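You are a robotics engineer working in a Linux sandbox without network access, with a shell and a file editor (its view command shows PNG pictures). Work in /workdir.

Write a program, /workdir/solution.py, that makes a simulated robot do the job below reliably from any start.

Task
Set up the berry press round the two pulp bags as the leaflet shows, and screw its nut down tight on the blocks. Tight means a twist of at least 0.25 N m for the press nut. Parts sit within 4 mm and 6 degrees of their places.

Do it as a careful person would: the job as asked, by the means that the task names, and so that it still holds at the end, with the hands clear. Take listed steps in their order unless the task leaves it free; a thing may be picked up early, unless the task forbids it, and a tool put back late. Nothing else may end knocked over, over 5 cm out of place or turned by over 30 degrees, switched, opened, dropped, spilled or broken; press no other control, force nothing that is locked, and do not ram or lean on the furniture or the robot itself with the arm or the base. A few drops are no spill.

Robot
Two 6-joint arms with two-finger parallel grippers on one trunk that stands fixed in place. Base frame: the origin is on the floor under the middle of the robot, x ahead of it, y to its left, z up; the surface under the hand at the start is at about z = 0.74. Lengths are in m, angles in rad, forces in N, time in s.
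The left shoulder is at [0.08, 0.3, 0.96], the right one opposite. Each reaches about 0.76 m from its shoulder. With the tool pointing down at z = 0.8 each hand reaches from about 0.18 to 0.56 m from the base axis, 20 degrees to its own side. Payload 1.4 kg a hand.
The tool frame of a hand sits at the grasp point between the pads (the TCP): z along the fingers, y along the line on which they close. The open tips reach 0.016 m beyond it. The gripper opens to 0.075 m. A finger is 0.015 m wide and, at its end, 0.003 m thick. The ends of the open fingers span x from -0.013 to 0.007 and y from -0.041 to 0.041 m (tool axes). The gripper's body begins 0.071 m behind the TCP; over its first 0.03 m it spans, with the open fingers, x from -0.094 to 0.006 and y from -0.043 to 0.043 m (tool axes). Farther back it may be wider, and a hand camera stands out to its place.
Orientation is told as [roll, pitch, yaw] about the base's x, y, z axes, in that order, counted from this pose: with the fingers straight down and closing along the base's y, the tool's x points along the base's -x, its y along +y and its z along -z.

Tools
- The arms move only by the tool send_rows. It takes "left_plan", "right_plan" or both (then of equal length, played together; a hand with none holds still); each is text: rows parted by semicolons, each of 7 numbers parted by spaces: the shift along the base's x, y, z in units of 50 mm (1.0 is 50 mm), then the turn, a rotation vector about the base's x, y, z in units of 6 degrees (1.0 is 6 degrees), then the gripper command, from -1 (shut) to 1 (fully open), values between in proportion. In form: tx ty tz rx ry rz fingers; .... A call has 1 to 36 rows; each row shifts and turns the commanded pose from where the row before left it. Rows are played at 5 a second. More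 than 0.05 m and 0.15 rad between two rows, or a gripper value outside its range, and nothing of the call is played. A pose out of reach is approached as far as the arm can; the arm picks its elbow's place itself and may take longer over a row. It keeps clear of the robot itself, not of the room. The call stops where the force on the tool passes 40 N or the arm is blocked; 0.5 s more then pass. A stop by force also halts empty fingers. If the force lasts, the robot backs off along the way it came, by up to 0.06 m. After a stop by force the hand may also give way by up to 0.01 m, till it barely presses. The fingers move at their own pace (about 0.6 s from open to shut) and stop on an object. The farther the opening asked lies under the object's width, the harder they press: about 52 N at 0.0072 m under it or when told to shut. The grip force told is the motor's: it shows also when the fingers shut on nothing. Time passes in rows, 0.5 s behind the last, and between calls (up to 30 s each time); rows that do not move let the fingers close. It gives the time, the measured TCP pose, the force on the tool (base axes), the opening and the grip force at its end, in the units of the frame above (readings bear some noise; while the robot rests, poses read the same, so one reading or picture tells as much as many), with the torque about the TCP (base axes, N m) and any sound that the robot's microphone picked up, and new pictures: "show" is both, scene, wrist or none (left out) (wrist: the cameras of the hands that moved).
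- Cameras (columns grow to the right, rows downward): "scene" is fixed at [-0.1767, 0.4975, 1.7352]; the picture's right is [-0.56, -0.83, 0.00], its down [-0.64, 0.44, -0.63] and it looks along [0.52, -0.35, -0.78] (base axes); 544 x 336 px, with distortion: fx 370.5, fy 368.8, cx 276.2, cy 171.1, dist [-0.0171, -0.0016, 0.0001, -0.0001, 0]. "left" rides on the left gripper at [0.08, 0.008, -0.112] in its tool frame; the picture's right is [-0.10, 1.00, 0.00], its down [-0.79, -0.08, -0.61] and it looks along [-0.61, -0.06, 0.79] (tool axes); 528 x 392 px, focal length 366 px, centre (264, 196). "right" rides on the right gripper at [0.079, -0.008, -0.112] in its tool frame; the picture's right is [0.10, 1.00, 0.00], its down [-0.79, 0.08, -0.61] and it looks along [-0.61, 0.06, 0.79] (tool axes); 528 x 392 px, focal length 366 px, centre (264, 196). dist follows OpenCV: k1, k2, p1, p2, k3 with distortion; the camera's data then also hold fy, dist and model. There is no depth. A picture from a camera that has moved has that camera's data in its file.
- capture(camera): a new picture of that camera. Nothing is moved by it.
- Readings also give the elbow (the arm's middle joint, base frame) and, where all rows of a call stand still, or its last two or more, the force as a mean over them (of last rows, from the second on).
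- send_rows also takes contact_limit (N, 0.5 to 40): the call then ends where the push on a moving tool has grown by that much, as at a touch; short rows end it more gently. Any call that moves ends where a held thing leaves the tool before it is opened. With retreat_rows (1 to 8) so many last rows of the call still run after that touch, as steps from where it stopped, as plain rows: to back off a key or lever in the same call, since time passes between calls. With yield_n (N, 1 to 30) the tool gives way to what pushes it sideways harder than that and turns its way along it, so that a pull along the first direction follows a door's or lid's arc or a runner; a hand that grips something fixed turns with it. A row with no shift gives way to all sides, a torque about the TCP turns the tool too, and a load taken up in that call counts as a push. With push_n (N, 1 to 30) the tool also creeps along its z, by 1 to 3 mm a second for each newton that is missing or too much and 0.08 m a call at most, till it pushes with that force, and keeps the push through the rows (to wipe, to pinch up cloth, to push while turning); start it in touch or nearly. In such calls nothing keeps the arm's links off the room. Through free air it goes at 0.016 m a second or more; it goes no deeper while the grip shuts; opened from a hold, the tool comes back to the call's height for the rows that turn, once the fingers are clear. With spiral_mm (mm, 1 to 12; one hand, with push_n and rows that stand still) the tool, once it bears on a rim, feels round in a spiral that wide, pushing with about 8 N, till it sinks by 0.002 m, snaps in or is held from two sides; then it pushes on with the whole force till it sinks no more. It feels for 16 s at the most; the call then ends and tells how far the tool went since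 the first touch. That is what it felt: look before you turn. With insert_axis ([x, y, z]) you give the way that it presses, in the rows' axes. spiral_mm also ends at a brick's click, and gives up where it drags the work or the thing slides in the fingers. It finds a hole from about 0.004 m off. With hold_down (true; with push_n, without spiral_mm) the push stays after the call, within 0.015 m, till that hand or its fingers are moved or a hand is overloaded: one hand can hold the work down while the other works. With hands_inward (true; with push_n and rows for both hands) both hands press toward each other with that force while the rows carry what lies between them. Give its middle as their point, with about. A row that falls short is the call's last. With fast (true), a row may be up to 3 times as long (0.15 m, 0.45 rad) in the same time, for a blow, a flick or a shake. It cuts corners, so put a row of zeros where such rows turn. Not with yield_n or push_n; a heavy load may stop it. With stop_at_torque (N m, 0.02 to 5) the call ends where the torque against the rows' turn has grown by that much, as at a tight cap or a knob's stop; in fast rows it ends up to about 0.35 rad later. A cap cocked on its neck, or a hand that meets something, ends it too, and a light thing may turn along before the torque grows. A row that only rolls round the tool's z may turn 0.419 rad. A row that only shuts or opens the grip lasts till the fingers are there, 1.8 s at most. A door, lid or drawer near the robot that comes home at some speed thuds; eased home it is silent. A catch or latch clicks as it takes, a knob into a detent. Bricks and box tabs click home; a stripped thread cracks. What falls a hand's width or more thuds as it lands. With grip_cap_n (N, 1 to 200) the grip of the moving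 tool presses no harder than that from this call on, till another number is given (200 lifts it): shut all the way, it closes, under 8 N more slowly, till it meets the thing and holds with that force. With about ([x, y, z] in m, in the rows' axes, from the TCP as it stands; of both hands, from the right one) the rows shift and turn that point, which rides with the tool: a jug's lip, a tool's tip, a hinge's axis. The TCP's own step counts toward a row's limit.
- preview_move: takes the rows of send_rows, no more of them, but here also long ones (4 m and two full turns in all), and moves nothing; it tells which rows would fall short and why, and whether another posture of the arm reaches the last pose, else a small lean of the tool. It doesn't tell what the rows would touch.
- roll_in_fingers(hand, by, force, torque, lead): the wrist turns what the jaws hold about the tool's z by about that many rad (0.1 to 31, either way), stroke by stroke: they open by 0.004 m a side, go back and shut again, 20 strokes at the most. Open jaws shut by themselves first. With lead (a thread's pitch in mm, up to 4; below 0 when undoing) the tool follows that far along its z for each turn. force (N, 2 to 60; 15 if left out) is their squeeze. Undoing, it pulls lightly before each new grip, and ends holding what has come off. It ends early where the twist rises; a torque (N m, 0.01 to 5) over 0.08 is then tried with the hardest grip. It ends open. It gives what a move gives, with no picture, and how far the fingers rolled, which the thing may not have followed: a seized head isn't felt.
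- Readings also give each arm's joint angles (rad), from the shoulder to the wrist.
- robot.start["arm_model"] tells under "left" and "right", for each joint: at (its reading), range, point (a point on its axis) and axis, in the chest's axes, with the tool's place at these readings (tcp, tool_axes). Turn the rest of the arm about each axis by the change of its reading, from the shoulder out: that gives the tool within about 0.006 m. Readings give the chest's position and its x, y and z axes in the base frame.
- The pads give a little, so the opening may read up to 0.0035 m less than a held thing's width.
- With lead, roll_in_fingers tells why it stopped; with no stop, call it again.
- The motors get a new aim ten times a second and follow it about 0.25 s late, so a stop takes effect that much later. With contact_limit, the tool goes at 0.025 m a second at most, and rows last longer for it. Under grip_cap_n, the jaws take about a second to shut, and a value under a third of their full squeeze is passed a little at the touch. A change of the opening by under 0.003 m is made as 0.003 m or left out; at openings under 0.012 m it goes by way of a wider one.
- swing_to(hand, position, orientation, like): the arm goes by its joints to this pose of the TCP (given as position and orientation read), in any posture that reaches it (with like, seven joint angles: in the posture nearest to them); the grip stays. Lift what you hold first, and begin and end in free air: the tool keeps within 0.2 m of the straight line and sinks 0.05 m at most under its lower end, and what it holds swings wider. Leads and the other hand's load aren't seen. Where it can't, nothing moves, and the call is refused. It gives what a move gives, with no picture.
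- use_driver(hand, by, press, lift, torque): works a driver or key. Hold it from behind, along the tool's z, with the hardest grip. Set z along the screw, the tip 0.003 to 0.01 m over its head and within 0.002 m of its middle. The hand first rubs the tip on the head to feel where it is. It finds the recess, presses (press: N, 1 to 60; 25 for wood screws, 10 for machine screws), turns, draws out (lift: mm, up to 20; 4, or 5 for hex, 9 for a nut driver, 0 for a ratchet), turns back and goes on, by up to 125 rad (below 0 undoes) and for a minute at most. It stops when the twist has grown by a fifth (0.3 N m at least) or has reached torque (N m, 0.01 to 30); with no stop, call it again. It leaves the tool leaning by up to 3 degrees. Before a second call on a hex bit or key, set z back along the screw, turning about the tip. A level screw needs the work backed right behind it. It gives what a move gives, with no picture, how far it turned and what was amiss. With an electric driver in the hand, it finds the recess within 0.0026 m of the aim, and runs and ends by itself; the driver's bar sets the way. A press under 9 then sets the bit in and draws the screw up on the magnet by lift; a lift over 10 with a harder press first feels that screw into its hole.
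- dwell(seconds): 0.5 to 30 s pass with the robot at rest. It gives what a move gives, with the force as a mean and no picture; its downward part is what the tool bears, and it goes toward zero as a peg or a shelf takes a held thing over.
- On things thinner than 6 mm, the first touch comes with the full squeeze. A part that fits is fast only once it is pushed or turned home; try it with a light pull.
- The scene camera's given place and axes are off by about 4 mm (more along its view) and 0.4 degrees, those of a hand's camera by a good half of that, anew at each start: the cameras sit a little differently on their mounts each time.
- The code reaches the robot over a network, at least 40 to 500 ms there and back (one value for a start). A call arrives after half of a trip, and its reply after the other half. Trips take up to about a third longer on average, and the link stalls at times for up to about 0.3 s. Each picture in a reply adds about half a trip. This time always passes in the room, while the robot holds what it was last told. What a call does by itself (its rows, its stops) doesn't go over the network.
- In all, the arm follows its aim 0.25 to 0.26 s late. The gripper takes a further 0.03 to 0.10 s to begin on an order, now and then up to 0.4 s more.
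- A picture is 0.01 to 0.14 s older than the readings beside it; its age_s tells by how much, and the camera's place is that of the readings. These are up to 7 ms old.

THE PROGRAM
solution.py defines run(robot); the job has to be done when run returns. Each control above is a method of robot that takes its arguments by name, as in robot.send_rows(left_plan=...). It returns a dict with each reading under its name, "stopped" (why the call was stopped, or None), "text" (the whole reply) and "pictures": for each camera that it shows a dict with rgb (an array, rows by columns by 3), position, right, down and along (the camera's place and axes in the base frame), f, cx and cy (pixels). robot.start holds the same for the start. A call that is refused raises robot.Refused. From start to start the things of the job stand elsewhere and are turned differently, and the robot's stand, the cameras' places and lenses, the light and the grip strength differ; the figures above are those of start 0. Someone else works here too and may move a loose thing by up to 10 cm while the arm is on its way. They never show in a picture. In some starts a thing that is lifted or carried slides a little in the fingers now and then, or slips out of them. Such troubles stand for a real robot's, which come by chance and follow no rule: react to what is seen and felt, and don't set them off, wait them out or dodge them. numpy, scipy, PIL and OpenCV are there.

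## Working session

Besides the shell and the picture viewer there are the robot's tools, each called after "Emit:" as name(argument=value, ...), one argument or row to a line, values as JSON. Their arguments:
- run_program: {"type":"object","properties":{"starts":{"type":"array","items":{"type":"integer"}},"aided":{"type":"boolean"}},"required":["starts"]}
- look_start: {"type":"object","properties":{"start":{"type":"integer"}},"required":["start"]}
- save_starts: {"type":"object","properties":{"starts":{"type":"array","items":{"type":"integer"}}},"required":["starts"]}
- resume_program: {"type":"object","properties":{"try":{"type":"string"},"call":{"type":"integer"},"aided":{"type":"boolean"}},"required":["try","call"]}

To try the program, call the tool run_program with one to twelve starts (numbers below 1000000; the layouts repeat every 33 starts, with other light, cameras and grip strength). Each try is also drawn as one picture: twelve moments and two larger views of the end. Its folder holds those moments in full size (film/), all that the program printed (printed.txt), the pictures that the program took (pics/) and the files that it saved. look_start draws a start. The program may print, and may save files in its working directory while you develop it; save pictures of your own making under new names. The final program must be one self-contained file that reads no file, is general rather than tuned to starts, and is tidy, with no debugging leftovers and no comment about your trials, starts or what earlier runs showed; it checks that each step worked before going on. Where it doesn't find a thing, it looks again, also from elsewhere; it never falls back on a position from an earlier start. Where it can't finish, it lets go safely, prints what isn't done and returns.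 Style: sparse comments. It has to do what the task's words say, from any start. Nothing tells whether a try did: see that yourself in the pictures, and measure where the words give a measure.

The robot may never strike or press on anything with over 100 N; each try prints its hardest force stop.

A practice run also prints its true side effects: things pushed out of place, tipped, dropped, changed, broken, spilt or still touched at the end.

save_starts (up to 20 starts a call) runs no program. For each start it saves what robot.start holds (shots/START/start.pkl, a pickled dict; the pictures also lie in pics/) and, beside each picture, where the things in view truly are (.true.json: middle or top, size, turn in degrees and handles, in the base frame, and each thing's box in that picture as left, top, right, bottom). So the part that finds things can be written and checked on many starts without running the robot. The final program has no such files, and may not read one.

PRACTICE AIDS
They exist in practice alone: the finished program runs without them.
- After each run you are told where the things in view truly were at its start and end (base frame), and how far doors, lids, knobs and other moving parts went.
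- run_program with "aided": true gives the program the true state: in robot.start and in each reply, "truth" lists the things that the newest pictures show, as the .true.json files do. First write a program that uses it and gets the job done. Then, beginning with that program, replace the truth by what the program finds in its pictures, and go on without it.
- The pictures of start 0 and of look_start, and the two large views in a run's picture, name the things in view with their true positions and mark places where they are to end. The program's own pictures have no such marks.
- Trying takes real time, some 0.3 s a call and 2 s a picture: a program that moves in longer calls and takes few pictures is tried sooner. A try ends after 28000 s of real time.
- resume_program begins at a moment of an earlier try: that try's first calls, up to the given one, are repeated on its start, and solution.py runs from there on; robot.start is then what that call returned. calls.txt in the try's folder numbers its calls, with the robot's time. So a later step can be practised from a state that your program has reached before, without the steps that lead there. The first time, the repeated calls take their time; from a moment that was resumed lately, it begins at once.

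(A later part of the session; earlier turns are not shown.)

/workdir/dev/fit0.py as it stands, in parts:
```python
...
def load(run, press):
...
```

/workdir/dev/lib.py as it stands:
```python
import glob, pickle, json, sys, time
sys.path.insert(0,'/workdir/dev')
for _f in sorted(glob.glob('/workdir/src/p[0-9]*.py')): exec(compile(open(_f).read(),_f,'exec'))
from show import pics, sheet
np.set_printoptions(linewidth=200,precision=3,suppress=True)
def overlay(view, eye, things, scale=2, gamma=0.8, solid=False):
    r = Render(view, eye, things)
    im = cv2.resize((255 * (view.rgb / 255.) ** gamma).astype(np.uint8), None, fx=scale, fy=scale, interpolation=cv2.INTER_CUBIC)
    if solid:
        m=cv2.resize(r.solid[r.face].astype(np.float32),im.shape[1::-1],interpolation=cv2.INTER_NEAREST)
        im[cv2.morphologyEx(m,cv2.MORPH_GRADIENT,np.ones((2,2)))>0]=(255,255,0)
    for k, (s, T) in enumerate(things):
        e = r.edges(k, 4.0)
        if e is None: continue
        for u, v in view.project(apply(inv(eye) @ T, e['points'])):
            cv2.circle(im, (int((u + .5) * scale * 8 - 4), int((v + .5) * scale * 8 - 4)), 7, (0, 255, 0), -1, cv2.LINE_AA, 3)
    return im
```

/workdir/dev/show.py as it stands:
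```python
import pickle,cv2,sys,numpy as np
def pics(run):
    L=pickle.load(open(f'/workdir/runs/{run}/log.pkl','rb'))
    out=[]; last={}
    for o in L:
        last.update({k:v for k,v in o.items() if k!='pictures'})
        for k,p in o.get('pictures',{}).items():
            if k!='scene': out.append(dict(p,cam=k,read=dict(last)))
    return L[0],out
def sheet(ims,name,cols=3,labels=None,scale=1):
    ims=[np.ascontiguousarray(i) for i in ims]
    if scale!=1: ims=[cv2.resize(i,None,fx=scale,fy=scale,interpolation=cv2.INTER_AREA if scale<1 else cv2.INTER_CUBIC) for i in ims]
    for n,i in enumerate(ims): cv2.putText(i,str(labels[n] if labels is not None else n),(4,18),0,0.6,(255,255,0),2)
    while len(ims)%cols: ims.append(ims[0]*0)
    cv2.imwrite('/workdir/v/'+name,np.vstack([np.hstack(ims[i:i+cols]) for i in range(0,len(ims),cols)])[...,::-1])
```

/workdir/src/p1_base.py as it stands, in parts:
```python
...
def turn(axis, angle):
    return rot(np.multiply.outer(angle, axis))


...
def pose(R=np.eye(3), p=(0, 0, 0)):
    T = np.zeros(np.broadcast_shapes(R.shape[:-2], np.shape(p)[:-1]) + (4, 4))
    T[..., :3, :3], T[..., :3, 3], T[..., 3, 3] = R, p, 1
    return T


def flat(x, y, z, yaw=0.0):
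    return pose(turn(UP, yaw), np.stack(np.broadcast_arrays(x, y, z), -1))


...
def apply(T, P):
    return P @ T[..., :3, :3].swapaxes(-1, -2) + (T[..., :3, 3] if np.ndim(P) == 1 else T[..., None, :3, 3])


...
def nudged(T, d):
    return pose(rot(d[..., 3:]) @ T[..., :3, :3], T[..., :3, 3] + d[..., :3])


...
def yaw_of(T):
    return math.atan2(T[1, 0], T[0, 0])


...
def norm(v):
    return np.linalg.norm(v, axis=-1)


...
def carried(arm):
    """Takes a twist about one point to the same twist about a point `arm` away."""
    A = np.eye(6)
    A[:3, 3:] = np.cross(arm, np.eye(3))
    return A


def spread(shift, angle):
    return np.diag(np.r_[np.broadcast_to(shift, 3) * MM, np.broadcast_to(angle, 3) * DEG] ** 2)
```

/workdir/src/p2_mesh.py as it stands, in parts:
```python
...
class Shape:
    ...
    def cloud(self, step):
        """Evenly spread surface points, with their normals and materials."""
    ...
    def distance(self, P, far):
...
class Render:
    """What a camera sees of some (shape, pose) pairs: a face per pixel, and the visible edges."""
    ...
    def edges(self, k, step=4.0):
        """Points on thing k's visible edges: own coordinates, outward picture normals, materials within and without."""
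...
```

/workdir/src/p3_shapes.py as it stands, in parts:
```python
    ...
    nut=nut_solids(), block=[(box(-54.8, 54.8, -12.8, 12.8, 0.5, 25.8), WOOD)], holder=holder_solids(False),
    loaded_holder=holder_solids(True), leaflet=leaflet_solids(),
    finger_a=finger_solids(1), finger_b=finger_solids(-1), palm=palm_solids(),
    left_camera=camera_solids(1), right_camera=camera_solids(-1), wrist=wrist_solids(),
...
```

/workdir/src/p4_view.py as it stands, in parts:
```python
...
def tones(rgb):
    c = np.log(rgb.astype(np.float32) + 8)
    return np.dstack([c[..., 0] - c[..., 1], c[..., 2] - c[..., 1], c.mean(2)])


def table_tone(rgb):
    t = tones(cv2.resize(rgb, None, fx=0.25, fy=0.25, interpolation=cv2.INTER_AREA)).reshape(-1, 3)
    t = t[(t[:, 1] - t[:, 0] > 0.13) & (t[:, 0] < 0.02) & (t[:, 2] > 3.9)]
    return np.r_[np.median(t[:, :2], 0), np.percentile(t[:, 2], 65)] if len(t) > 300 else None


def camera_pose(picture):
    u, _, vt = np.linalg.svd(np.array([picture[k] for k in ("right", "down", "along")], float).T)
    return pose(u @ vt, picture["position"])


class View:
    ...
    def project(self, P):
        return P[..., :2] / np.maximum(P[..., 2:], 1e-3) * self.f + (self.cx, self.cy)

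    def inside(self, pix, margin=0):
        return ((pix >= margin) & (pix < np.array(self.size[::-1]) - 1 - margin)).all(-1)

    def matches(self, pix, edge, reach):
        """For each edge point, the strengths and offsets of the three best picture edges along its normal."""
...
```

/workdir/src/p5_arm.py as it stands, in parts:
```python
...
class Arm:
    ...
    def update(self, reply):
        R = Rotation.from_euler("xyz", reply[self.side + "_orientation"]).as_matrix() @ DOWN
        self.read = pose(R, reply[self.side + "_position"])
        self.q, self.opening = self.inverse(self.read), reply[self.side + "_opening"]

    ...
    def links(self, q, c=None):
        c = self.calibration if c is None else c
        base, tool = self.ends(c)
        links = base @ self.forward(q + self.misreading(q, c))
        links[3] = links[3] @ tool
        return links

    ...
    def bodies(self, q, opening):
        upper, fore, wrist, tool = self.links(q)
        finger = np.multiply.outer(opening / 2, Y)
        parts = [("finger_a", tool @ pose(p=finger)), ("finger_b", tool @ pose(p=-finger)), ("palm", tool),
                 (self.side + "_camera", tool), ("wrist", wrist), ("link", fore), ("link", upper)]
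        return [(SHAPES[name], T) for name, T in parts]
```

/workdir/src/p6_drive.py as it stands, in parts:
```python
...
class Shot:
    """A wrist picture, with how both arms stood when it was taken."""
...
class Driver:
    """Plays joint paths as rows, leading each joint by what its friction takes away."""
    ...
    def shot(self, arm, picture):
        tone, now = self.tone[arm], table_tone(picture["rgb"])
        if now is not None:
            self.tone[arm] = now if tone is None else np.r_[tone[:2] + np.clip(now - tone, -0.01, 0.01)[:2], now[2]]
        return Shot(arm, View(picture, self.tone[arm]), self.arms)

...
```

View /workdir/v/a.png

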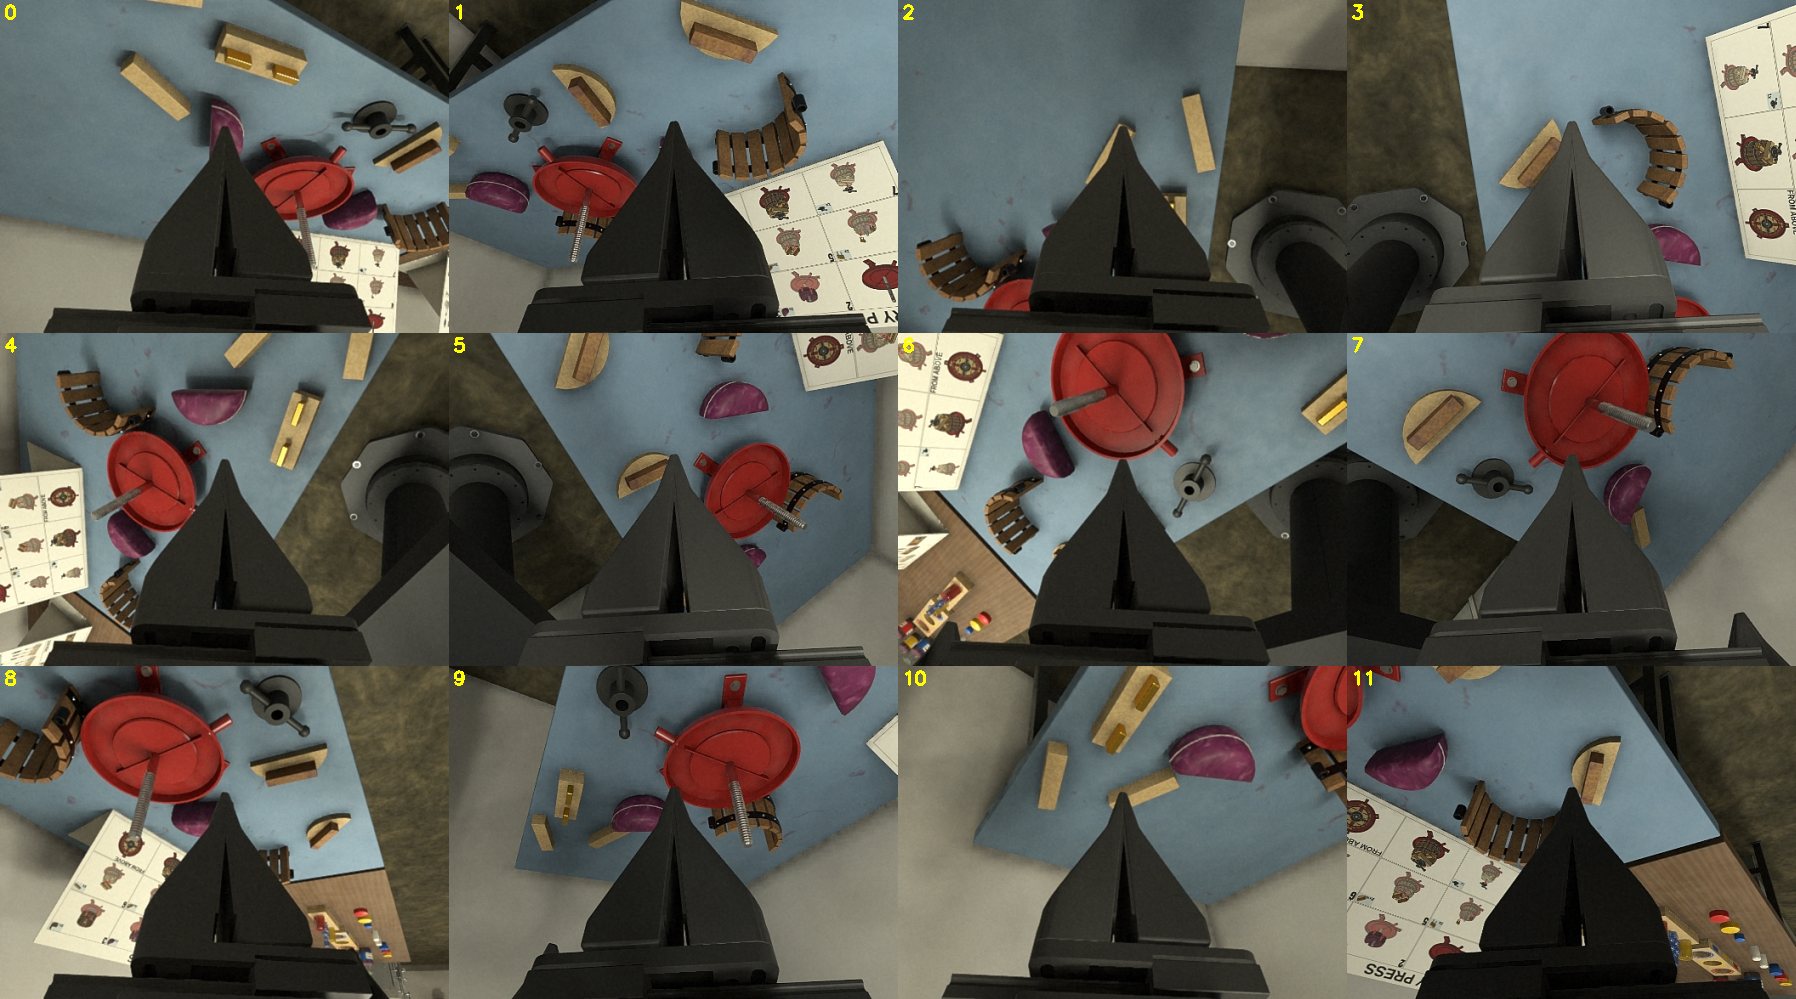

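Emit:
run_program(
  starts=[3,7,11,12,20,26],
  aided=true,
)

```text
start 3: the program crashed; ended at 3 s after 1 calls; force stops 0; side effects: none; picture: runs/011_start3/film.png
truly, at the start (base frame, m): pulp bag middle [0.709, -0.105, 0.771], turned 137.0 degrees; basket half middle [0.591, -0.345, 0.787], turned -117.0 degrees; brass staple middle [0.303, -0.173, 0.766], turned -78.0 degrees; half-round board middle [0.329, 0.176, 0.758], turned -129.0 degrees; press block middle [0.404, -0.387, 0.753], turned 172.0 degrees; pulp bag middle [0.547, 0.191, 0.771], turned 180.0 degrees; basket half middle [0.487, 0.36, 0.787], turned 45.0 degrees; brass staple middle [0.289, -0.108, 0.766], turned -78.0 degrees; half-round board middle [0.312, 0.396, 0.758], turned 43.0 degrees; press block middle [0.481, -0.135, 0.753], turned 57.0 degrees; press nut middle [0.331, 0.002, 0.758], turned 0.0 degrees; staple holder middle [0.296, -0.141, 0.754], turned -78.0 degrees; leaflet middle [0.763, 0.254, 0.873], turned -80.0 degrees
truly, at the end (base frame, m): pulp bag middle [0.709, -0.105, 0.771], turned 137.0 degrees; basket half middle [0.591, -0.345, 0.787], turned -117.0 degrees; brass staple middle [0.303, -0.173, 0.766], turned -78.0 degrees; half-round board middle [0.329, 0.176, 0.758], turned -129.0 degrees; press block middle [0.404, -0.387, 0.753], turned 172.0 degrees; pulp bag middle [0.547, 0.191, 0.771], turned 180.0 degrees; basket half middle [0.487, 0.36, 0.787], turned 45.0 degrees; brass staple middle [0.289, -0.108, 0.766], turned -78.0 degrees; half-round board middle [0.312, 0.396, 0.758], turned 43.0 degrees; press block middle [0.481, -0.135, 0.753], turned 57.0 degrees; press nut middle [0.331, 0.002, 0.758], turned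 0.0 degrees; staple holder middle [0.296, -0.141, 0.754], turned -78.0 degrees
Traceback (most recent call last):
  File "solution.py", line 16, in run
    r = d.play({a: d.paced(a, [g], 0.035) for a, g in goal.items()}, hold=3, look=True)
  File "/workdir/src/p6_drive.py", line 56, in play
    reply = self.send(commands, look, **options)
  File "/workdir/src/p6_drive.py", line 83, in send
    reply["shots"] = [self.shot(arm, pictures[arm.side]) if arm.side in pictures else self.capture(arm)
                      ~~~~~~~~~^^^^^^^^^^^^^^^^^^^^^^^^^
  File "/workdir/src/p6_drive.py", line 30, in shot
    return Shot(arm, View(picture, self.tone[arm]), self.arms)
                     ~~~~^^^^^^^^^^^^^^^^^^^^^^^^^
  File "/workdir/src/p4_view.py", line 39, in __init__
    t = tones(self.smooth) - np.float32(tone - (COLOURS[0][1], COLOURS[0][2], 0))
                                        ~~~~~^~~~~~~~~~~~~~~~~~~~~~~~~~~~~~~~~~~
TypeError: unsupported operand type(s) for -: 'NoneType' and 'tuple'

start 7: the program ran to its end; ended at 26 s after 6 calls; force stops 0; side effects: none; picture: runs/011_start7/film.png
truly, at the start (base frame, m): pulp bag middle [0.424, -0.256, 0.771], turned 39.0 degrees; basket half middle [0.534, -0.445, 0.787], turned -146.0 degrees; brass staple middle [0.228, -0.287, 0.766], turned -102.0 degrees; half-round board middle [0.277, 0.151, 0.758], turned -78.0 degrees; press block middle [0.236, -0.399, 0.753], turned -91.0 degrees; pulp bag middle [0.486, 0.093, 0.771], turned -32.0 degrees; basket half middle [0.465, 0.304, 0.787], turned 98.0 degrees; brass staple middle [0.242, -0.222, 0.766], turned -102.0 degrees; half-round board middle [0.28, 0.289, 0.758], turned 146.0 degrees; press block middle [0.346, -0.46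, 0.753], turned -31.0 degrees; press nut middle [0.288, 0.002, 0.758], turned 77.0 degrees; staple holder middle [0.235, -0.255, 0.754], turned -102.0 degrees; leaflet middle [0.7, 0.162, 0.873], turned -90.0 degrees
truly, at the end (base frame, m): pulp bag middle [0.424, -0.256, 0.771], turned 39.0 degrees; basket half middle [0.534, -0.445, 0.787], turned -146.0 degrees; brass staple middle [0.228, -0.287, 0.766], turned -102.0 degrees; half-round board middle [0.277, 0.151, 0.758], turned -78.0 degrees; press block middle [0.236, -0.399, 0.753], turned -91.0 degrees; pulp bag middle [0.486, 0.093, 0.771], turned -32.0 degrees; basket half middle [0.465, 0.304, 0.787], turned 98.0 degrees; half-round board middle [0.28, 0.289, 0.758], turned 146.0 degrees; press block middle [0.346, -0.46, 0.753], turned -31.0 degrees; press nut middle [0.288, 0.002, 0.758], turned 77.0 degrees; staple holder middle [0.235, -0.255, 0.754], turned -102.0 degrees; leaflet middle [0.7, 0.162, 0.873], turned -90.0 degrees
[array([-1., -4.,  4., -9., -4., -1.]), array([  7.,  -9.,  11., -11.,   7.,   6.])]

start 11: the program ran to its end; ended at 25 s after 6 calls; force stops 0; side effects: none; picture: runs/011_start11/film.png
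truly, at the start (base frame, m): pulp bag middle [0.555, -0.149, 0.771], turned 57.0 degrees; basket half middle [0.57, -0.379, 0.787], turned -53.0 degrees; brass staple middle [0.341, -0.135, 0.766], turned -80.0 degrees; half-round board middle [0.422, 0.219, 0.758], turned 59.0 degrees; press block middle [0.745, -0.079, 0.753], turned -61.0 degrees; pulp bag middle [0.608, 0.213, 0.771], turned 88.0 degrees; basket half middle [0.511, 0.418, 0.787], turned 3.0 degrees; brass staple middle [0.33, -0.07, 0.766], turned -80.0 degrees; half-round board middle [0.338, 0.412, 0.758], turned 168.0 degrees; press block middle [0.425, -0.254, 0.753], turned 94.0 degrees; staple holder middle [0.336, -0.103, 0.754], turned -80.0 degrees; leaflet middle [0.797, 0.285, 0.873], turned -89.0 degrees
truly, at the end (base frame, m): pulp bag middle [0.555, -0.149, 0.771], turned 57.0 degrees; basket half middle [0.57, -0.379, 0.787], turned -53.0 degrees; half-round board middle [0.422, 0.219, 0.758], turned 59.0 degrees; press block middle [0.745, -0.079, 0.753], turned -61.0 degrees; pulp bag middle [0.608, 0.213, 0.771], turned 88.0 degrees; basket half middle [0.511, 0.418, 0.787], turned 3.0 degrees; half-round board middle [0.338, 0.412, 0.758], turned 168.0 degrees; press block middle [0.425, -0.254, 0.753], turned 94.0 degrees
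[array([ -6.,   3.,  -7.,  -1., -12., -10.]), array([ 4.,  1., -1., -3.,  2.,  3.])]

start 12: the program ran to its end; ended at 22 s after 6 calls; force stops 0; side effects: none; picture: runs/011_start12/film.png
truly, at the start (base frame, m): pulp bag middle [0.689, -0.211, 0.771], turned -21.0 degrees; basket half middle [0.532, -0.44, 0.787], turned -137.0 degrees; brass staple middle [0.276, -0.25, 0.766], turned -96.0 degrees; half-round board middle [0.384, 0.116, 0.758], turned 73.0 degrees; press block middle [0.367, -0.294, 0.753], turned -51.0 degrees; pulp bag middle [0.553, 0.06, 0.771], turned 93.0 degrees; basket half middle [0.535, 0.23, 0.787], turned 171.0 degrees; brass staple middle [0.282, -0.185, 0.766], turned -96.0 degrees; half-round board middle [0.402, 0.238, 0.758], turned 78.0 degrees; press block middle [0.364, -0.439, 0.753], turned 129.0 degrees; press nut middle [0.304, -0.075, 0.758], turned 141.0 degrees; staple holder middle [0.279, -0.217, 0.754], turned -96.0 degrees; leaflet middle [0.774, 0.119, 0.873], turned -78.0 degrees; red airlock middle [0.47, 0.729, 0.78], turned -90.0 degrees
truly, at the end (base frame, m): pulp bag middle [0.689, -0.211, 0.771], turned -21.0 degrees; basket half middle [0.532, -0.44, 0.787], turned -137.0 degrees; brass staple middle [0.276, -0.25, 0.766], turned -96.0 degrees; half-round board middle [0.384, 0.116, 0.758], turned 73.0 degrees; press block middle [0.367, -0.294, 0.753], turned -51.0 degrees; pulp bag middle [0.553, 0.06, 0.771], turned 93.0 degrees; basket half middle [0.535, 0.23, 0.787], turned 171.0 degrees; brass staple middle [0.282, -0.185, 0.766], turned -96.0 degrees; half-round board middle [0.402, 0.238, 0.758], turned 78.0 degrees; press block middle [0.364, -0.439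, 0.753], turned 129.0 degrees; press nut middle [0.304, -0.075, 0.758], turned 141.0 degrees; staple holder middle [0.279, -0.217, 0.754], turned -96.0 degrees
[array([-4., -3.,  1., -8., -7., -9.]), array([ 4.,  2., -6., -1.,  4.,  7.])]

start 20: the program ran to its end; ended at 25 s after 6 calls; force stops 0; side effects: none; picture: runs/011_start20/film.png
truly, at the start (base frame, m): pulp bag middle [0.49, -0.115, 0.771], turned 116.0 degrees; basket half middle [0.713, -0.258, 0.787], turned 96.0 degrees; brass staple middle [0.315, -0.169, 0.766], turned -87.0 degrees; half-round board middle [0.41, 0.232, 0.758], turned 91.0 degrees; press block middle [0.339, -0.33, 0.753], turned -73.0 degrees; pulp bag middle [0.557, 0.189, 0.771], turned -102.0 degrees; basket half middle [0.47, 0.422, 0.787], turned -176.0 degrees; brass staple middle [0.311, -0.103, 0.766], turned -87.0 degrees; half-round board middle [0.341, 0.431, 0.758], turned 151.0 degrees; press block middle [0.555, -0.288, 0.753], turned 97.0 degrees; staple holder middle [0.313, -0.136, 0.754], turned -87.0 degrees; leaflet middle [0.784, 0.268, 0.873], turned -83.0 degrees
truly, at the end (base frame, m): pulp bag middle [0.49, -0.115, 0.771], turned 116.0 degrees; basket half middle [0.713, -0.258, 0.787], turned 96.0 degrees; brass staple middle [0.315, -0.169, 0.766], turned -87.0 degrees; half-round board middle [0.41, 0.232, 0.758], turned 91.0 degrees; press block middle [0.339, -0.33, 0.753], turned -73.0 degrees; pulp bag middle [0.557, 0.189, 0.771], turned -102.0 degrees; basket half middle [0.47, 0.422, 0.787], turned -176.0 degrees; half-round board middle [0.341, 0.431, 0.758], turned 151.0 degrees; press block middle [0.555, -0.288, 0.753], turned 97.0 degrees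; press nut middle [0.299, 0.108, 0.758], turned 146.0 degrees; staple holder middle [0.313, -0.136, 0.754], turned -87.0 degrees
[array([ 3.,  2., -4., -2.,  3.,  3.]), array([ 0., -1.,  0., -6.,  5.,  3.])]

start 26: the program ran to its end; ended at 21 s after 6 calls; force stops 0; side effects: none; picture: runs/011_start26/film.png
truly, at the start (base frame, m): pulp bag middle [0.691, -0.234, 0.771], turned -3.0 degrees; basket half middle [0.53, -0.277, 0.787], turned -108.0 degrees; brass staple middle [0.387, -0.348, 0.766], turned -82.0 degrees; half-round board middle [0.392, 0.11, 0.758], turned -103.0 degrees; press block middle [0.641, -0.401, 0.753], turned 144.0 degrees; pulp bag middle [0.562, 0.122, 0.771], turned 144.0 degrees; basket half middle [0.452, 0.338, 0.787], turned -121.0 degrees; brass staple middle [0.377, -0.282, 0.766], turned -82.0 degrees; half-round board middle [0.384, 0.211, 0.758], turned -84.0 degrees; press block middle [0.391, -0.155, 0.753], turned 176.0 degrees; press nut middle [0.335, -0.036, 0.758], turned 72.0 degrees; staple holder middle [0.382, -0.315, 0.754], turned -82.0 degrees; leaflet middle [0.785, 0.227, 0.873], turned -78.0 degrees
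truly, at the end (base frame, m): pulp bag middle [0.691, -0.234, 0.771], turned -3.0 degrees; basket half middle [0.53, -0.277, 0.787], turned -108.0 degrees; brass staple middle [0.387, -0.348, 0.766], turned -82.0 degrees; press block middle [0.641, -0.401, 0.753], turned 144.0 degrees; pulp bag middle [0.562, 0.122, 0.771], turned 144.0 degrees; basket half middle [0.452, 0.338, 0.787], turned -121.0 degrees; brass staple middle [0.377, -0.282, 0.766], turned -82.0 degrees; half-round board middle [0.384, 0.211, 0.758], turned -84.0 degrees; press block middle [0.391, -0.155, 0.753], turned 176.0 degrees; press nut middle [0.335, -0.036, 0.758], turned 72.0 degrees; staple holder middle [0.382, -0.315, 0.754], turned -82.0 degrees
[array([-1.,  0., -4., -2.,  0., -2.]), array([-0., -0., -5., -2.,  5.,  4.])]
```

```bash
cd /workdir/dev; python - <<'EOF'
from lib import *
D=[]
for i in range(33):
    s=pickle.load(open(f'/workdir/shots/{i}/start.pkl','rb'))
    for k in SIDES:
        a=Arm(s,k); v=View(s['pictures'][k],np.array([-.17,.14,4.8])); r=Render(v,a.eye(a.q),a.bodies(a.q,a.opening)[:3])
        f=cv2.erode((r.stuff[r.face]==DARK).astype(np.uint8),np.ones((21,21)))>0
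        rgb=v.rgb.astype(float); m=rgb[f].mean(0); g=np.log(m); grey=np.r_[g[0]-g[1],g[2]-g[1]]
        t=tones(cv2.blur(v.rgb,(5,5)))[r.face<0]; u=t[:,:2]-grey
        b=t[(u[:,1]-u[:,0]>0.12)&(u[:,0]<0)&(t[:,2]>3.6)]
        med=np.median(b,0); D.append(np.r_[i,m.mean(),grey,med,med[:2]-grey,len(b)/len(t)])
D=np.array(D); print(D.mean(0)); print(D.std(0)); print(D.min(0)); print(D.max(0)); print(D[6:8])
print(np.corrcoef(D[:,4],D[:,5])[0,1], np.corrcoef(D[::2,4],D[1::2,4])[0,1])
EOF
```

```text
[16.    38.625  0.023 -0.076 -0.134  0.075  4.705 -0.157  0.151  0.735]
[9.522 6.34  0.034 0.047 0.028 0.035 0.126 0.01  0.014 0.061]
[ 0.    25.888 -0.057 -0.238 -0.212 -0.032  4.411 -0.181  0.123  0.595]
[32.    63.711  0.091  0.05  -0.071  0.173  5.041 -0.133  0.206  0.903]
[[ 3.    35.918  0.078 -0.137 -0.095  0.033  4.732 -0.173  0.171  0.68 ]
 [ 3.    32.763  0.091 -0.147 -0.071  0.016  4.675 -0.163  0.163  0.822]]
-0.46988413055187367 0.5729357765599187
```

```bash
cd /workdir/src; python - <<'EOF'
import re
s=open('p4_view.py').read()
a=s.index('def table_tone'); b=s.index('def camera_pose')
s=s[:a]+'''def table_tone(rgb, last=None):
    """The table's colour and brightness; at first it is sought by way of the grey hand at the picture's foot."""
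    if last is None:
        grey = np.log(rgb[-45:, 150:-150].mean((0, 1)) + 1)
        last = np.r_[grey[0] - grey[1] - 0.157, grey[2] - grey[1] + 0.151, 4.8]
    t = tones(cv2.resize(rgb, None, fx=0.25, fy=0.25, interpolation=cv2.INTER_AREA)).reshape(-1, 3)
    t = t[(np.abs(t[:, :2] - last[:2]) < 0.09).all(1) & (t[:, 2] > 3.9)]
    return np.r_[np.median(t[:, :2], 0), np.percentile(t[:, 2], 65)] if len(t) > 600 else last


'''+s[b:]
open('p4_view.py','w').write(s)
s=open('p6_drive.py').read()
a=s.index('        tone, now = self.tone'); b=s.index('        return Shot(')
s=s[:a]+'''        tone = self.tone[arm]
        self.tone[arm] = tone + (table_tone(picture["rgb"], tone) - tone) * (0.4, 0.4, 1)
'''+s[b:]
open('p6_drive.py','w').write(s)
EOF
cat > p7_scene.py <<'EOF'


# ---------------------------------------------------------------- keeping track

STANDING = spread((6, 6, 0.3), (0.3, 0.3, 6))
MODEL_ERROR = dict(bag=spread(0.5, 0.8), leaflet=spread(3, 1), press=spread(0.25, 0.12), half=spread(0.25, 0.2),
                   finger=spread(0.5, 0.4), staple=spread(0.2, 0.6))


class Thing:
    """A thing's pose is in the base frame, or in the tool frame while an arm holds it."""

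    def __init__(self, kind, T, slot):
        self.kind, self.shape, self.T, self.slot = kind, SHAPES[kind], T, slot
        self.holder, self.placed, self.goal = None, False, None

    def where(self, q=None):
        return self.holder.hand(q) @ self.T if self.holder else self.T

    def middle(self):
        return apply(self.where(), self.shape.centre)


class Fit:
    """How well a thing's model sits on a picture: edge points tried, share of them matched, share of its own colour."""

    def __init__(self, count=0, edges=0.0, colour=0.0):
        self.count, self.edges, self.colour = count, edges, colour
        self.good = count >= 15 and edges > 0.4 and colour > 0.4
        self.bad = count >= 25 and (edges < 0.25 or colour < 0.25)


class Scene:
    def __init__(self, arms):
        self.arms, self.things = arms, []
        self.slots = {arm: slice(42 * i, 42 * i + 42) for i, arm in enumerate(arms)}
        self.P = np.diag(np.tile(CALIBRATION_SPREAD, 2) ** 2)
        self.posture = {arm: arm.q for arm in arms}
        self.table = None

    def of(self, kind):
        return [t for t in self.things if t.kind == kind]

    def add(self, kind, T, cov):
        self.things.append(Thing(kind, T, slice(len(self.P), len(self.P) + 6)))
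        self.P = block_diag(self.P, cov)
        return self.things[-1]

    def put(self, thing, T, cov, holder=None):
        thing.T, thing.holder = T, holder
        self.P[thing.slot], self.P[:, thing.slot] = 0, 0
        self.loosen(thing, cov)

    def loosen(self, thing, cov):
        self.P[thing.slot, thing.slot] += cov

    def state(self):
        return self.P.copy(), [(t, t.T) for t in self.things], [a.calibration for a in self.arms], dict(self.posture)

    def restore(self, state, step=None):
        P, things, calibrations, posture = state
        step = np.zeros(len(P)) if step is None else step
        self.P, self.things, self.posture = P.copy(), [t for t, _ in things], dict(posture)
        for thing, T in things:
            thing.T = nudged(T, step[thing.slot])
        for arm, c in zip(self.arms, calibrations):
            arm.calibration = c + step[self.slots[arm]]

    def age(self, shot):
        """The part of an arm's error that no calibration explains fades as the arm moves."""
        for arm, (q, _) in shot.stance.items():
            keep = math.exp(-np.abs(q - self.posture[arm]).max() / 0.5 - 0.01)
            drift = np.arange(len(self.P))[self.slots[arm]][DRIFT]
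            self.P[drift] *= keep
            self.P[:, drift] *= keep
            self.P[drift, drift] += (1 - keep ** 2) * CALIBRATION_SPREAD[DRIFT] ** 2
            arm.calibration = np.r_[arm.calibration[:DRIFT.start], keep * arm.calibration[DRIFT]]
            self.posture[arm] = q

    def render(self, shot):
        shot.eye = shot.arm.eye(shot.stance[shot.arm][0])
        bodies = [(t.shape, t.where(shot.stance[t.holder][0] if t.holder else None)) for t in self.things]
        bodies += shot.arm.bodies(*shot.stance[shot.arm])[:3] + [(SHAPES["shelf"], pose())]
        bodies += [body for arm in self.arms if arm is not shot.arm for body in arm.bodies(*shot.stance[arm])]
        return Render(shot.view, shot.eye, bodies)

    def sensitivity(self, arm, q, frame):
        """The pose of an arm's hand or camera, and its twist for each unit of the state."""
        T = frame(np.tile(q, (43, 1)), arm.calibration + np.vstack([np.zeros(42), np.eye(42) * 1e-5]))
        A = np.zeros((6, len(self.P)))
        A[:, self.slots[arm]] = gap(T[0], T[1:]).T * 1e5
        return T[0], A

    def evidence(self, shot, render, wanted):
        """For each wanted thing and finger in view: its edge points, and how they move with the state."""
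        eye, camera = self.sensitivity(shot.arm, shot.stance[shot.arm][0], shot.arm.eye)
        hands = {a: self.sensitivity(a, q, lambda q, c: a.links(q, c)[3]) for a, (q, _) in shot.stance.items()}
        for k, thing in enumerate(self.things + ["finger_a", "finger_b"]):
            edge = render.edges(k) if thing in wanted else None
            if edge is None or len(edge["points"]) < 8:
                continue
            finger, (shape, T) = isinstance(thing, str), render.things[k]
            holder, origin = shot.arm if finger else thing.holder, apply(T, shape.centre)
            M = -carried(origin - eye[:3, 3]) @ camera
            axes = np.eye(6)
            if holder:
                hand, twist = hands[holder]
                M += carried(origin - hand[:3, 3]) @ twist
                axes = block_diag(hand[:3, :3], hand[:3, :3])
            if not finger:
                M[:, thing.slot] += carried(origin - T[:3, 3]) @ axes
            W = apply(T, edge["points"])
            C, n = apply(inv(eye), W), edge["normal"]
            g = (np.c_[n, -(n * C[:, :2]).sum(1) / C[:, 2]] * shot.view.f / C[:, 2:]) @ eye[:3, :3].T
            depth = np.r_[origin - eye[:3, 3], 0, 0, 0] * 0.004
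            error = MODEL_ERROR.get("finger" if finger else thing.kind, spread(0.25, 0.35)) + np.outer(depth, depth)
            yield dict(thing=thing, index=k, edge=edge, pix=shot.view.project(C), M=M, error=error,
                       J=np.c_[g, np.cross(W - origin, g)], blur=np.maximum(0.8, 0.3 * MM * shot.view.f / C[:, 2]))

    def solve(self, items, step, rounds):
        """Annealed least squares on the edge matches. Returns the step from the prior state, and the new covariance."""
        M = np.vstack([item["M"] for item in items])
        C = M @ self.P @ M.T + block_diag(*[item["error"] for item in items])
        prior = -M @ step
        z = np.zeros(len(M))
        for share in np.linspace(0, 1, rounds):
            H, b = [], []
            for item, twist in zip(items, z.reshape(-1, 6)):
                J, (strength, offset) = item["J"], item["matches"]
                width = np.maximum(item["blur"], item["reach"] * 0.55 * 0.22 ** share)
                w = strength * np.exp(-0.5 * ((offset - (J @ twist)[:, None]) / width[:, None]) ** 2)
                total = w.sum(1)
                item["matched"] = total / (total + 0.15)
                weight = 0.3 * item["matched"] / width ** 2
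                H.append(J.T @ (J * weight[:, None]))
                b.append(J.T @ (weight * (w * offset).sum(1) / (total + 1e-9)))
            H = block_diag(*H)
            gain = np.linalg.inv(np.eye(len(M)) + H @ C)
            y = gain @ (np.concatenate(b) - H @ prior)
            z = prior + C @ y
        PM = self.P @ M.T
        P = self.P - PM @ gain @ H @ PM.T
        return PM @ y, (P + P.T) / 2

    def observe(self, shot, wanted=None):
        """Updates the state from one picture. Returns a Fit for each thing."""
        self.age(shot)
        wanted = self.things + ["finger_a", "finger_b"] * (not shot.arm.load) if wanted is None else wanted
        prior, step, reaches, fits = self.state(), np.zeros(len(self.P)), {}, {t: Fit() for t in self.things}
        for _ in range(5):
            render = self.render(shot)
            items = list(self.evidence(shot, render, wanted))
            if not items:
                self.restore(prior)
                return fits
            for item in items:
                C = item["M"] @ self.P @ item["M"].T + item["error"]
                doubt = math.sqrt(((item["J"] @ C) * item["J"]).sum(1).mean())
                last = reaches.get(item["thing"])
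                item["reach"] = reaches[item["thing"]] = int(np.clip(last / 2.2 if last else 2.5 * doubt + 3, 4, 48))
                item["matches"] = shot.view.matches(item["pix"], item["edge"], item["reach"])
            before = step
            step, P = self.solve(items, before, 6)
            if max(item["reach"] for item in items) <= 5:
                break
            self.restore(prior, step)
        owner, stuff = render.thing[render.face], np.minimum(render.stuff[render.face], UNSEEN)
        colour = np.take_along_axis(shot.view.chance, stuff[..., None], 2)[..., 0]
        for item in items:
            own = colour[(owner == item["index"]) & (stuff != UNSEEN)]
            fits[item["thing"]] = Fit(len(item["pix"]), item["matched"].mean(), own.mean() if len(own) else 1.0)
        misfits = [item["thing"] for item in items if item["matched"].mean() < 0.28]
        if misfits:
            self.restore(prior)
            return {**self.observe(shot, [t for t in wanted if t not in misfits]), **{t: fits[t] for t in misfits}}
        self.restore(prior, step)
        self.P, shot.eye = P, shot.arm.eye(shot.stance[shot.arm][0])
        return fits
EOF
cat > p8_find.py <<'EOF'


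# ---------------------------------------------------------------- finding things

class Hull:
    """For each small cell over the table and each material, how well the pictures agree that it is there."""
    STEP = np.array([5, 5, 10]) * MM
    CORNER = np.array([0.14, -0.75, TABLE + 0.002])
    COUNT = (175, 300, 10)

    def __init__(self, scene, shots):
        self.cells = self.CORNER + self.STEP * np.moveaxis(np.indices(self.COUNT), 0, -1)
        cells = self.cells.reshape(self.COUNT[0], -1, 3).astype(np.float32)
        support, allowed = np.zeros(cells.shape[:2] + (8,), np.float32), np.ones(cells.shape[:2] + (8,), np.float32)
        for shot in shots:
            eye, render = shot.eye, scene.render(shot)
            hidden = cv2.dilate((render.thing[render.face] >= len(scene.things)).astype(np.uint8), np.ones((13, 13)))
            at = shot.view.project(apply(inv(eye).astype(np.float32), cells)).astype(np.float32)
            chance = shot.view.chance * (1 - hidden[..., None])
            seen = np.dstack([cv2.remap(cv2.blur(chance[..., k:k + 4], (3, 3)), at, None, cv2.INTER_LINEAR) for k in (0, 4)])
            support += seen
            others = seen[..., 1:].sum(2, keepdims=True)
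            allowed *= 1 - 0.85 * seen[..., :1] - 0.25 * (others - seen)
        self.value = (allowed * np.minimum(support / 1.5, 1)).reshape(self.COUNT + (8,))
        self.blue = support.reshape(self.value.shape)[:, :, 0, BLUE] > 0.8

    def table(self):
        """Lower and upper corner of the table top, as far as it was seen."""
        blue = cv2.morphologyEx(self.blue.astype(np.uint8), cv2.MORPH_OPEN, np.ones((3, 3))) > 0
        xs, ys = self.cells[blue.sum(1) > 25, 0, 0, 0], self.cells[0, blue.sum(0) > 20, 0, 1]
        return np.array([(xs.min(), ys.min()), (xs.max(), ys.max())])

    def index(self, P):
        return np.round((P - self.CORNER) / self.STEP).astype(int)

    def clear(self, shape, T):
        near = norm(self.cells - apply(T, shape.centre)) < shape.radius + 0.01
        near[near] = shape.distance(apply(inv(T), self.cells[near]), 0.02) < 0.012
        self.value[near] *= 0.1

    def candidates(self, kind, rest, area, count, spacing=10):
        """The best poses for a kind of thing that lies on the table as in pose `rest`, with its middle in `area`."""
        shape, rng = SHAPES[kind], np.random.default_rng(0)
        P, N, stuff = shape.cloud(shape.radius / 14)
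        inner, outer = apply(rest, P - 0.002 * N), P + 0.011 * N
        free = shape.distance(outer, 0.02) > 0.008
        outer = apply(rest, outer)
        top = self.STEP[2] * (self.COUNT[2] - 0.6)
        a, b = (rng.permutation(np.flatnonzero(m))[:130] for m in ((inner[:, 2] < top) & (stuff < UNSEEN),
                                                                   free & (outer[:, 2] > -0.002) & (outer[:, 2] < top) & (stuff < UNSEEN)))
        middle = apply(rest, shape.centre) * (1, 1, 0)
        points, stuff = np.vstack([inner[a], outer[b]]) - middle, np.r_[stuff[a], stuff[b]]
        weight = np.r_[np.full(len(a), 1 / len(a)), np.full(len(b), -0.8 / len(b))].astype(np.float32)
        pad = int(shape.radius / self.STEP[0]) + 4
        value = np.pad(self.value, ((pad, pad), (pad, pad), (0, 0), (0, 0)))
        main = np.bincount(stuff).argmax()
        busy = cv2.blur(self.value[..., main].max(2), (pad, pad)) > 0.06
        xy = self.cells[:, :, 0, :2]
        spots = np.argwhere(busy & ((xy > area[0]) & (xy < area[1])).all(-1) & (np.indices(busy.shape).sum(0) % 2 == 0))
        if not len(spots):
            return []
        yaws, strides = np.arange(0, 360, spacing) * DEG, np.array(value.strides) // 4
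        first = (spots + pad) @ strides[:2]
        scores = np.array([value.ravel()[first[:, None] + np.c_[np.round(np.maximum(points @ turn(UP, yaw).T / self.STEP, (-999, -999, 0))),
                                                                stuff].astype(int) @ strides] @ weight for yaw in yaws])
        found, period = [], math.pi if kind in ("block", "nut", "holder", "loaded_holder", "staple") else 2 * math.pi
        while len(found) < count and scores.max() > 0.08:
            i, j = np.unravel_index(scores.argmax(), scores.shape)
            found.append((scores[i, j], flat(*xy[tuple(spots[j])], TABLE, yaws[i]) @ pose(p=-middle) @ rest))
            alike = np.abs((yaws - yaws[i] + period / 2) % period - period / 2) < 16 * DEG
            scores[np.ix_(alike, norm(spots - spots[j]) * self.STEP[0] < 0.3 * shape.radius)] = -1
        return found


def best_shots(shots, shape, T, count):
    """The pictures that show most of a thing."""
    points, shares = apply(T, shape.cloud(shape.radius / 4)[0]), []
    for shot in shots:
        C = apply(inv(shot.eye), points)
        pix = shot.view.project(C)
        hidden = np.abs(pix[:, 0] - shot.view.cx) < pix[:, 1] - 130
        shares.append((shot.view.inside(pix) & ~hidden & (pix[:, 1] < 335)).mean() * min(1, 0.4 / norm(C).mean()) ** 0.5)
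    return [shots[i] for i in np.argsort(shares)[::-1][:count] if shares[i] > 0.1]


def trial(scene, shots, kind, T, cov=STANDING):
    """Fits a thing from a guess, without keeping it. Returns how well it sits in the pictures, and its pose."""
    state, fits = scene.state(), []
    thing = scene.add(kind, T, cov)
    for shot in best_shots(shots, thing.shape, T, 4):
        eye = shot.eye
        fits.append(scene.observe(shot, [thing])[thing])
        shot.eye = eye
        if len(fits) == 2 and not any(fit.good for fit in fits) and any(fit.bad for fit in fits):
            break
    T = thing.T
    scene.restore(state)
    counts = np.array([min(fit.count, 60) for fit in fits])
    return counts @ np.array([fit.edges * min(1, fit.colour / 0.6) for fit in fits]) / (counts.sum() + 8), T


def recalibrate(scene, shots):
    """Works the pictures through from scratch, starting at the present estimate."""
    scene.P = block_diag(np.diag(np.tile(CALIBRATION_SPREAD, 2) ** 2) * 0.3, *[STANDING] * len(scene.things))
    press = scene.things[0]
    ordered = best_shots(shots, press.shape, press.T, len(shots))
    for shot in ordered + [s for s in shots if s not in ordered]:
        scene.observe(shot)


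def find_press(scene, shots):
    hull = Hull(scene, shots)
    found = hull.candidates("press", pose(), [(0.3, -0.4), (0.8, 0.4)], 1, 360)
    if not found:
        return False
    press = scene.add("press", found[0][1], spread((15, 15, 0.2), (0.2, 0.2, 8)))
    for shot in best_shots(shots, press.shape, press.T, len(shots)):
        scene.observe(shot)
    for shot in shots:
        shot.eye = shot.arm.eye(shot.stance[shot.arm][0])
    return True


def find_parts(scene, shots, kinds, hull):
    area = scene.table + [[0.01], [-0.01]]
    for kind in kinds:
        tried = [(*trial(scene, shots, kind, T), s) for s, T in hull.candidates(kind, pose(), area, 4)]
        score, T, _ = max(tried, key=lambda t: t[0], default=(0, None, 0))
        print(kind, [(round(float(t[2]), 2), round(float(t[0]), 2)) for t in tried])
        if score > 0.3:
            scene.add(kind, T, STANDING)
            hull.clear(SHAPES[kind], T)
EOF
cat >> ../dev/lib.py <<'EOF'
KIND={'pulp bag':'bag','basket half':'half','half-round board':'board','press block':'block','press nut':'nut','staple holder':'holder','brass staple':'staple','leaflet':'leaflet'}
class Fake:
    def __init__(s,start): s.start=start
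def replay(run):
    L=pickle.load(open(f'/workdir/runs/{run}/log.pkl','rb')); d=Driver(Fake(L[0])); shots=[]; truth={}
    for o in L:
        for t in o.get('truth',[]): truth[t['name'],tuple(np.round(t['centre'],2))]=t
    sc=Scene(d.arms)
    for o in L[1:]:
        if 'left_position' in o:
            for a in d.arms: a.update(o)
        for a in d.arms:
            if a.side in o.get('pictures',{}): shots.append(d.shot(a,o['pictures'][a.side]))
    return d,sc,shots,[t for t in truth.values() if t['name'] in KIND]
def compare(sc,truth):
    out=[]
    for t in truth:
        k=KIND[t['name']]; c=np.array(t['centre']); S=[x for x in sc.things if x.kind.endswith(k)]
        if not S: out.append(k+' MISSING'); continue
        x=min(S,key=lambda x:norm(x.middle()[:2]-c[:2])); per=360 if k in('bag','half','board','leaflet') else 180
        out.append('%s %s %.1f'%(k,((x.middle()-c)[:2]*1e3).round(1),(yaw_of(x.where())/DEG-t['yaw']+per/2)%per-per/2))
    return ' | '.join(out)
def picture(sc,shot,scale=1):
    r=sc.render(shot); return overlay(shot.view,shot.eye,r.things,scale)
EOF
cd ../dev; cat > t3.py <<'EOF'
from lib import *
for run in sys.argv[1:]:
    d,sc,shots,truth=replay(run); t=time.time()
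    find_press(sc,shots); print(run,'press',sc.things[0].T[:3,3],yaw_of(sc.things[0].T)/DEG,time.time()-t)
    recalibrate(sc,shots); print('press',sc.things[0].T[:3,3],yaw_of(sc.things[0].T)/DEG,time.time()-t)
    h=Hull(sc,shots); sc.table=h.table(); print(sc.table.ravel(),time.time()-t)
    find_parts(sc,shots,['leaflet','bag','bag','half','half','loaded_holder','board','board','block','block','nut'],h); print(time.time()-t)
    recalibrate(sc,shots); print(time.time()-t)
    print(compare(sc,truth))
sheet([picture(sc,s) for s in shots],'a.png',4,scale=0.9)
EOF
python t3.py 010_start2
```

```text
010_start2 press [ 0.596 -0.019  0.74 ] 0.248053194907354 1.2555851936340332
press [ 0.596 -0.02   0.74 ] 0.06737408556764235 1.7166311740875244
[ 0.33  -0.615  1.01   0.59 ] 2.2778193950653076
leaflet [(0.26, 0.75), (0.24, 0.25), (0.23, 0.42), (0.23, 0.16)]
bag [(0.71, 0.81), (0.7, 0.78), (0.61, 0.78), (0.57, 0.78)]
bag [(0.7, 0.78), (0.61, 0.78), (0.57, 0.78), (0.5, 0.34)]
half [(0.33, 0.64), (0.3, 0.47), (0.26, 0.42), (0.24, 0.64)]
half [(0.33, 0.64), (0.3, 0.47), (0.26, 0.42), (0.24, 0.39)]
loaded_holder [(0.61, 0.73), (0.45, 0.2), (0.45, 0.19), (0.44, 0.66)]
board [(0.71, 0.74), (0.67, 0.72), (0.59, 0.74), (0.56, 0.74)]
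board [(0.67, 0.72), (0.56, 0.72), (0.54, 0.47), (0.52, 0.4)]
block [(0.67, 0.77), (0.6, 0.78), (0.51, 0.5), (0.49, 0.77)]
block [(0.67, 0.77), (0.51, 0.5), (0.49, 0.77), (0.44, 0.36)]
nut [(0.58, 0.72), (0.49, 0.42), (0.48, 0.49), (0.48, 0.41)]
9.948526620864868
11.091201305389404
bag [ 8.1 -0.9] 0.2 | half [8.3 1.1] 0.3 | staple MISSING | board [7.9 0. ] 0.3 | block [ 8.  -0.6] 0.5 | bag [ 7.3 -0.4] 0.3 | half [8.6 0.9] 0.1 | staple MISSING | board [ 8.2 -0.6] -0.0 | block [ 7.8 -0.2] -0.4 | nut [ 8.5 -0.1] 0.3 | holder [ 7.9 -0. ] -0.1
```

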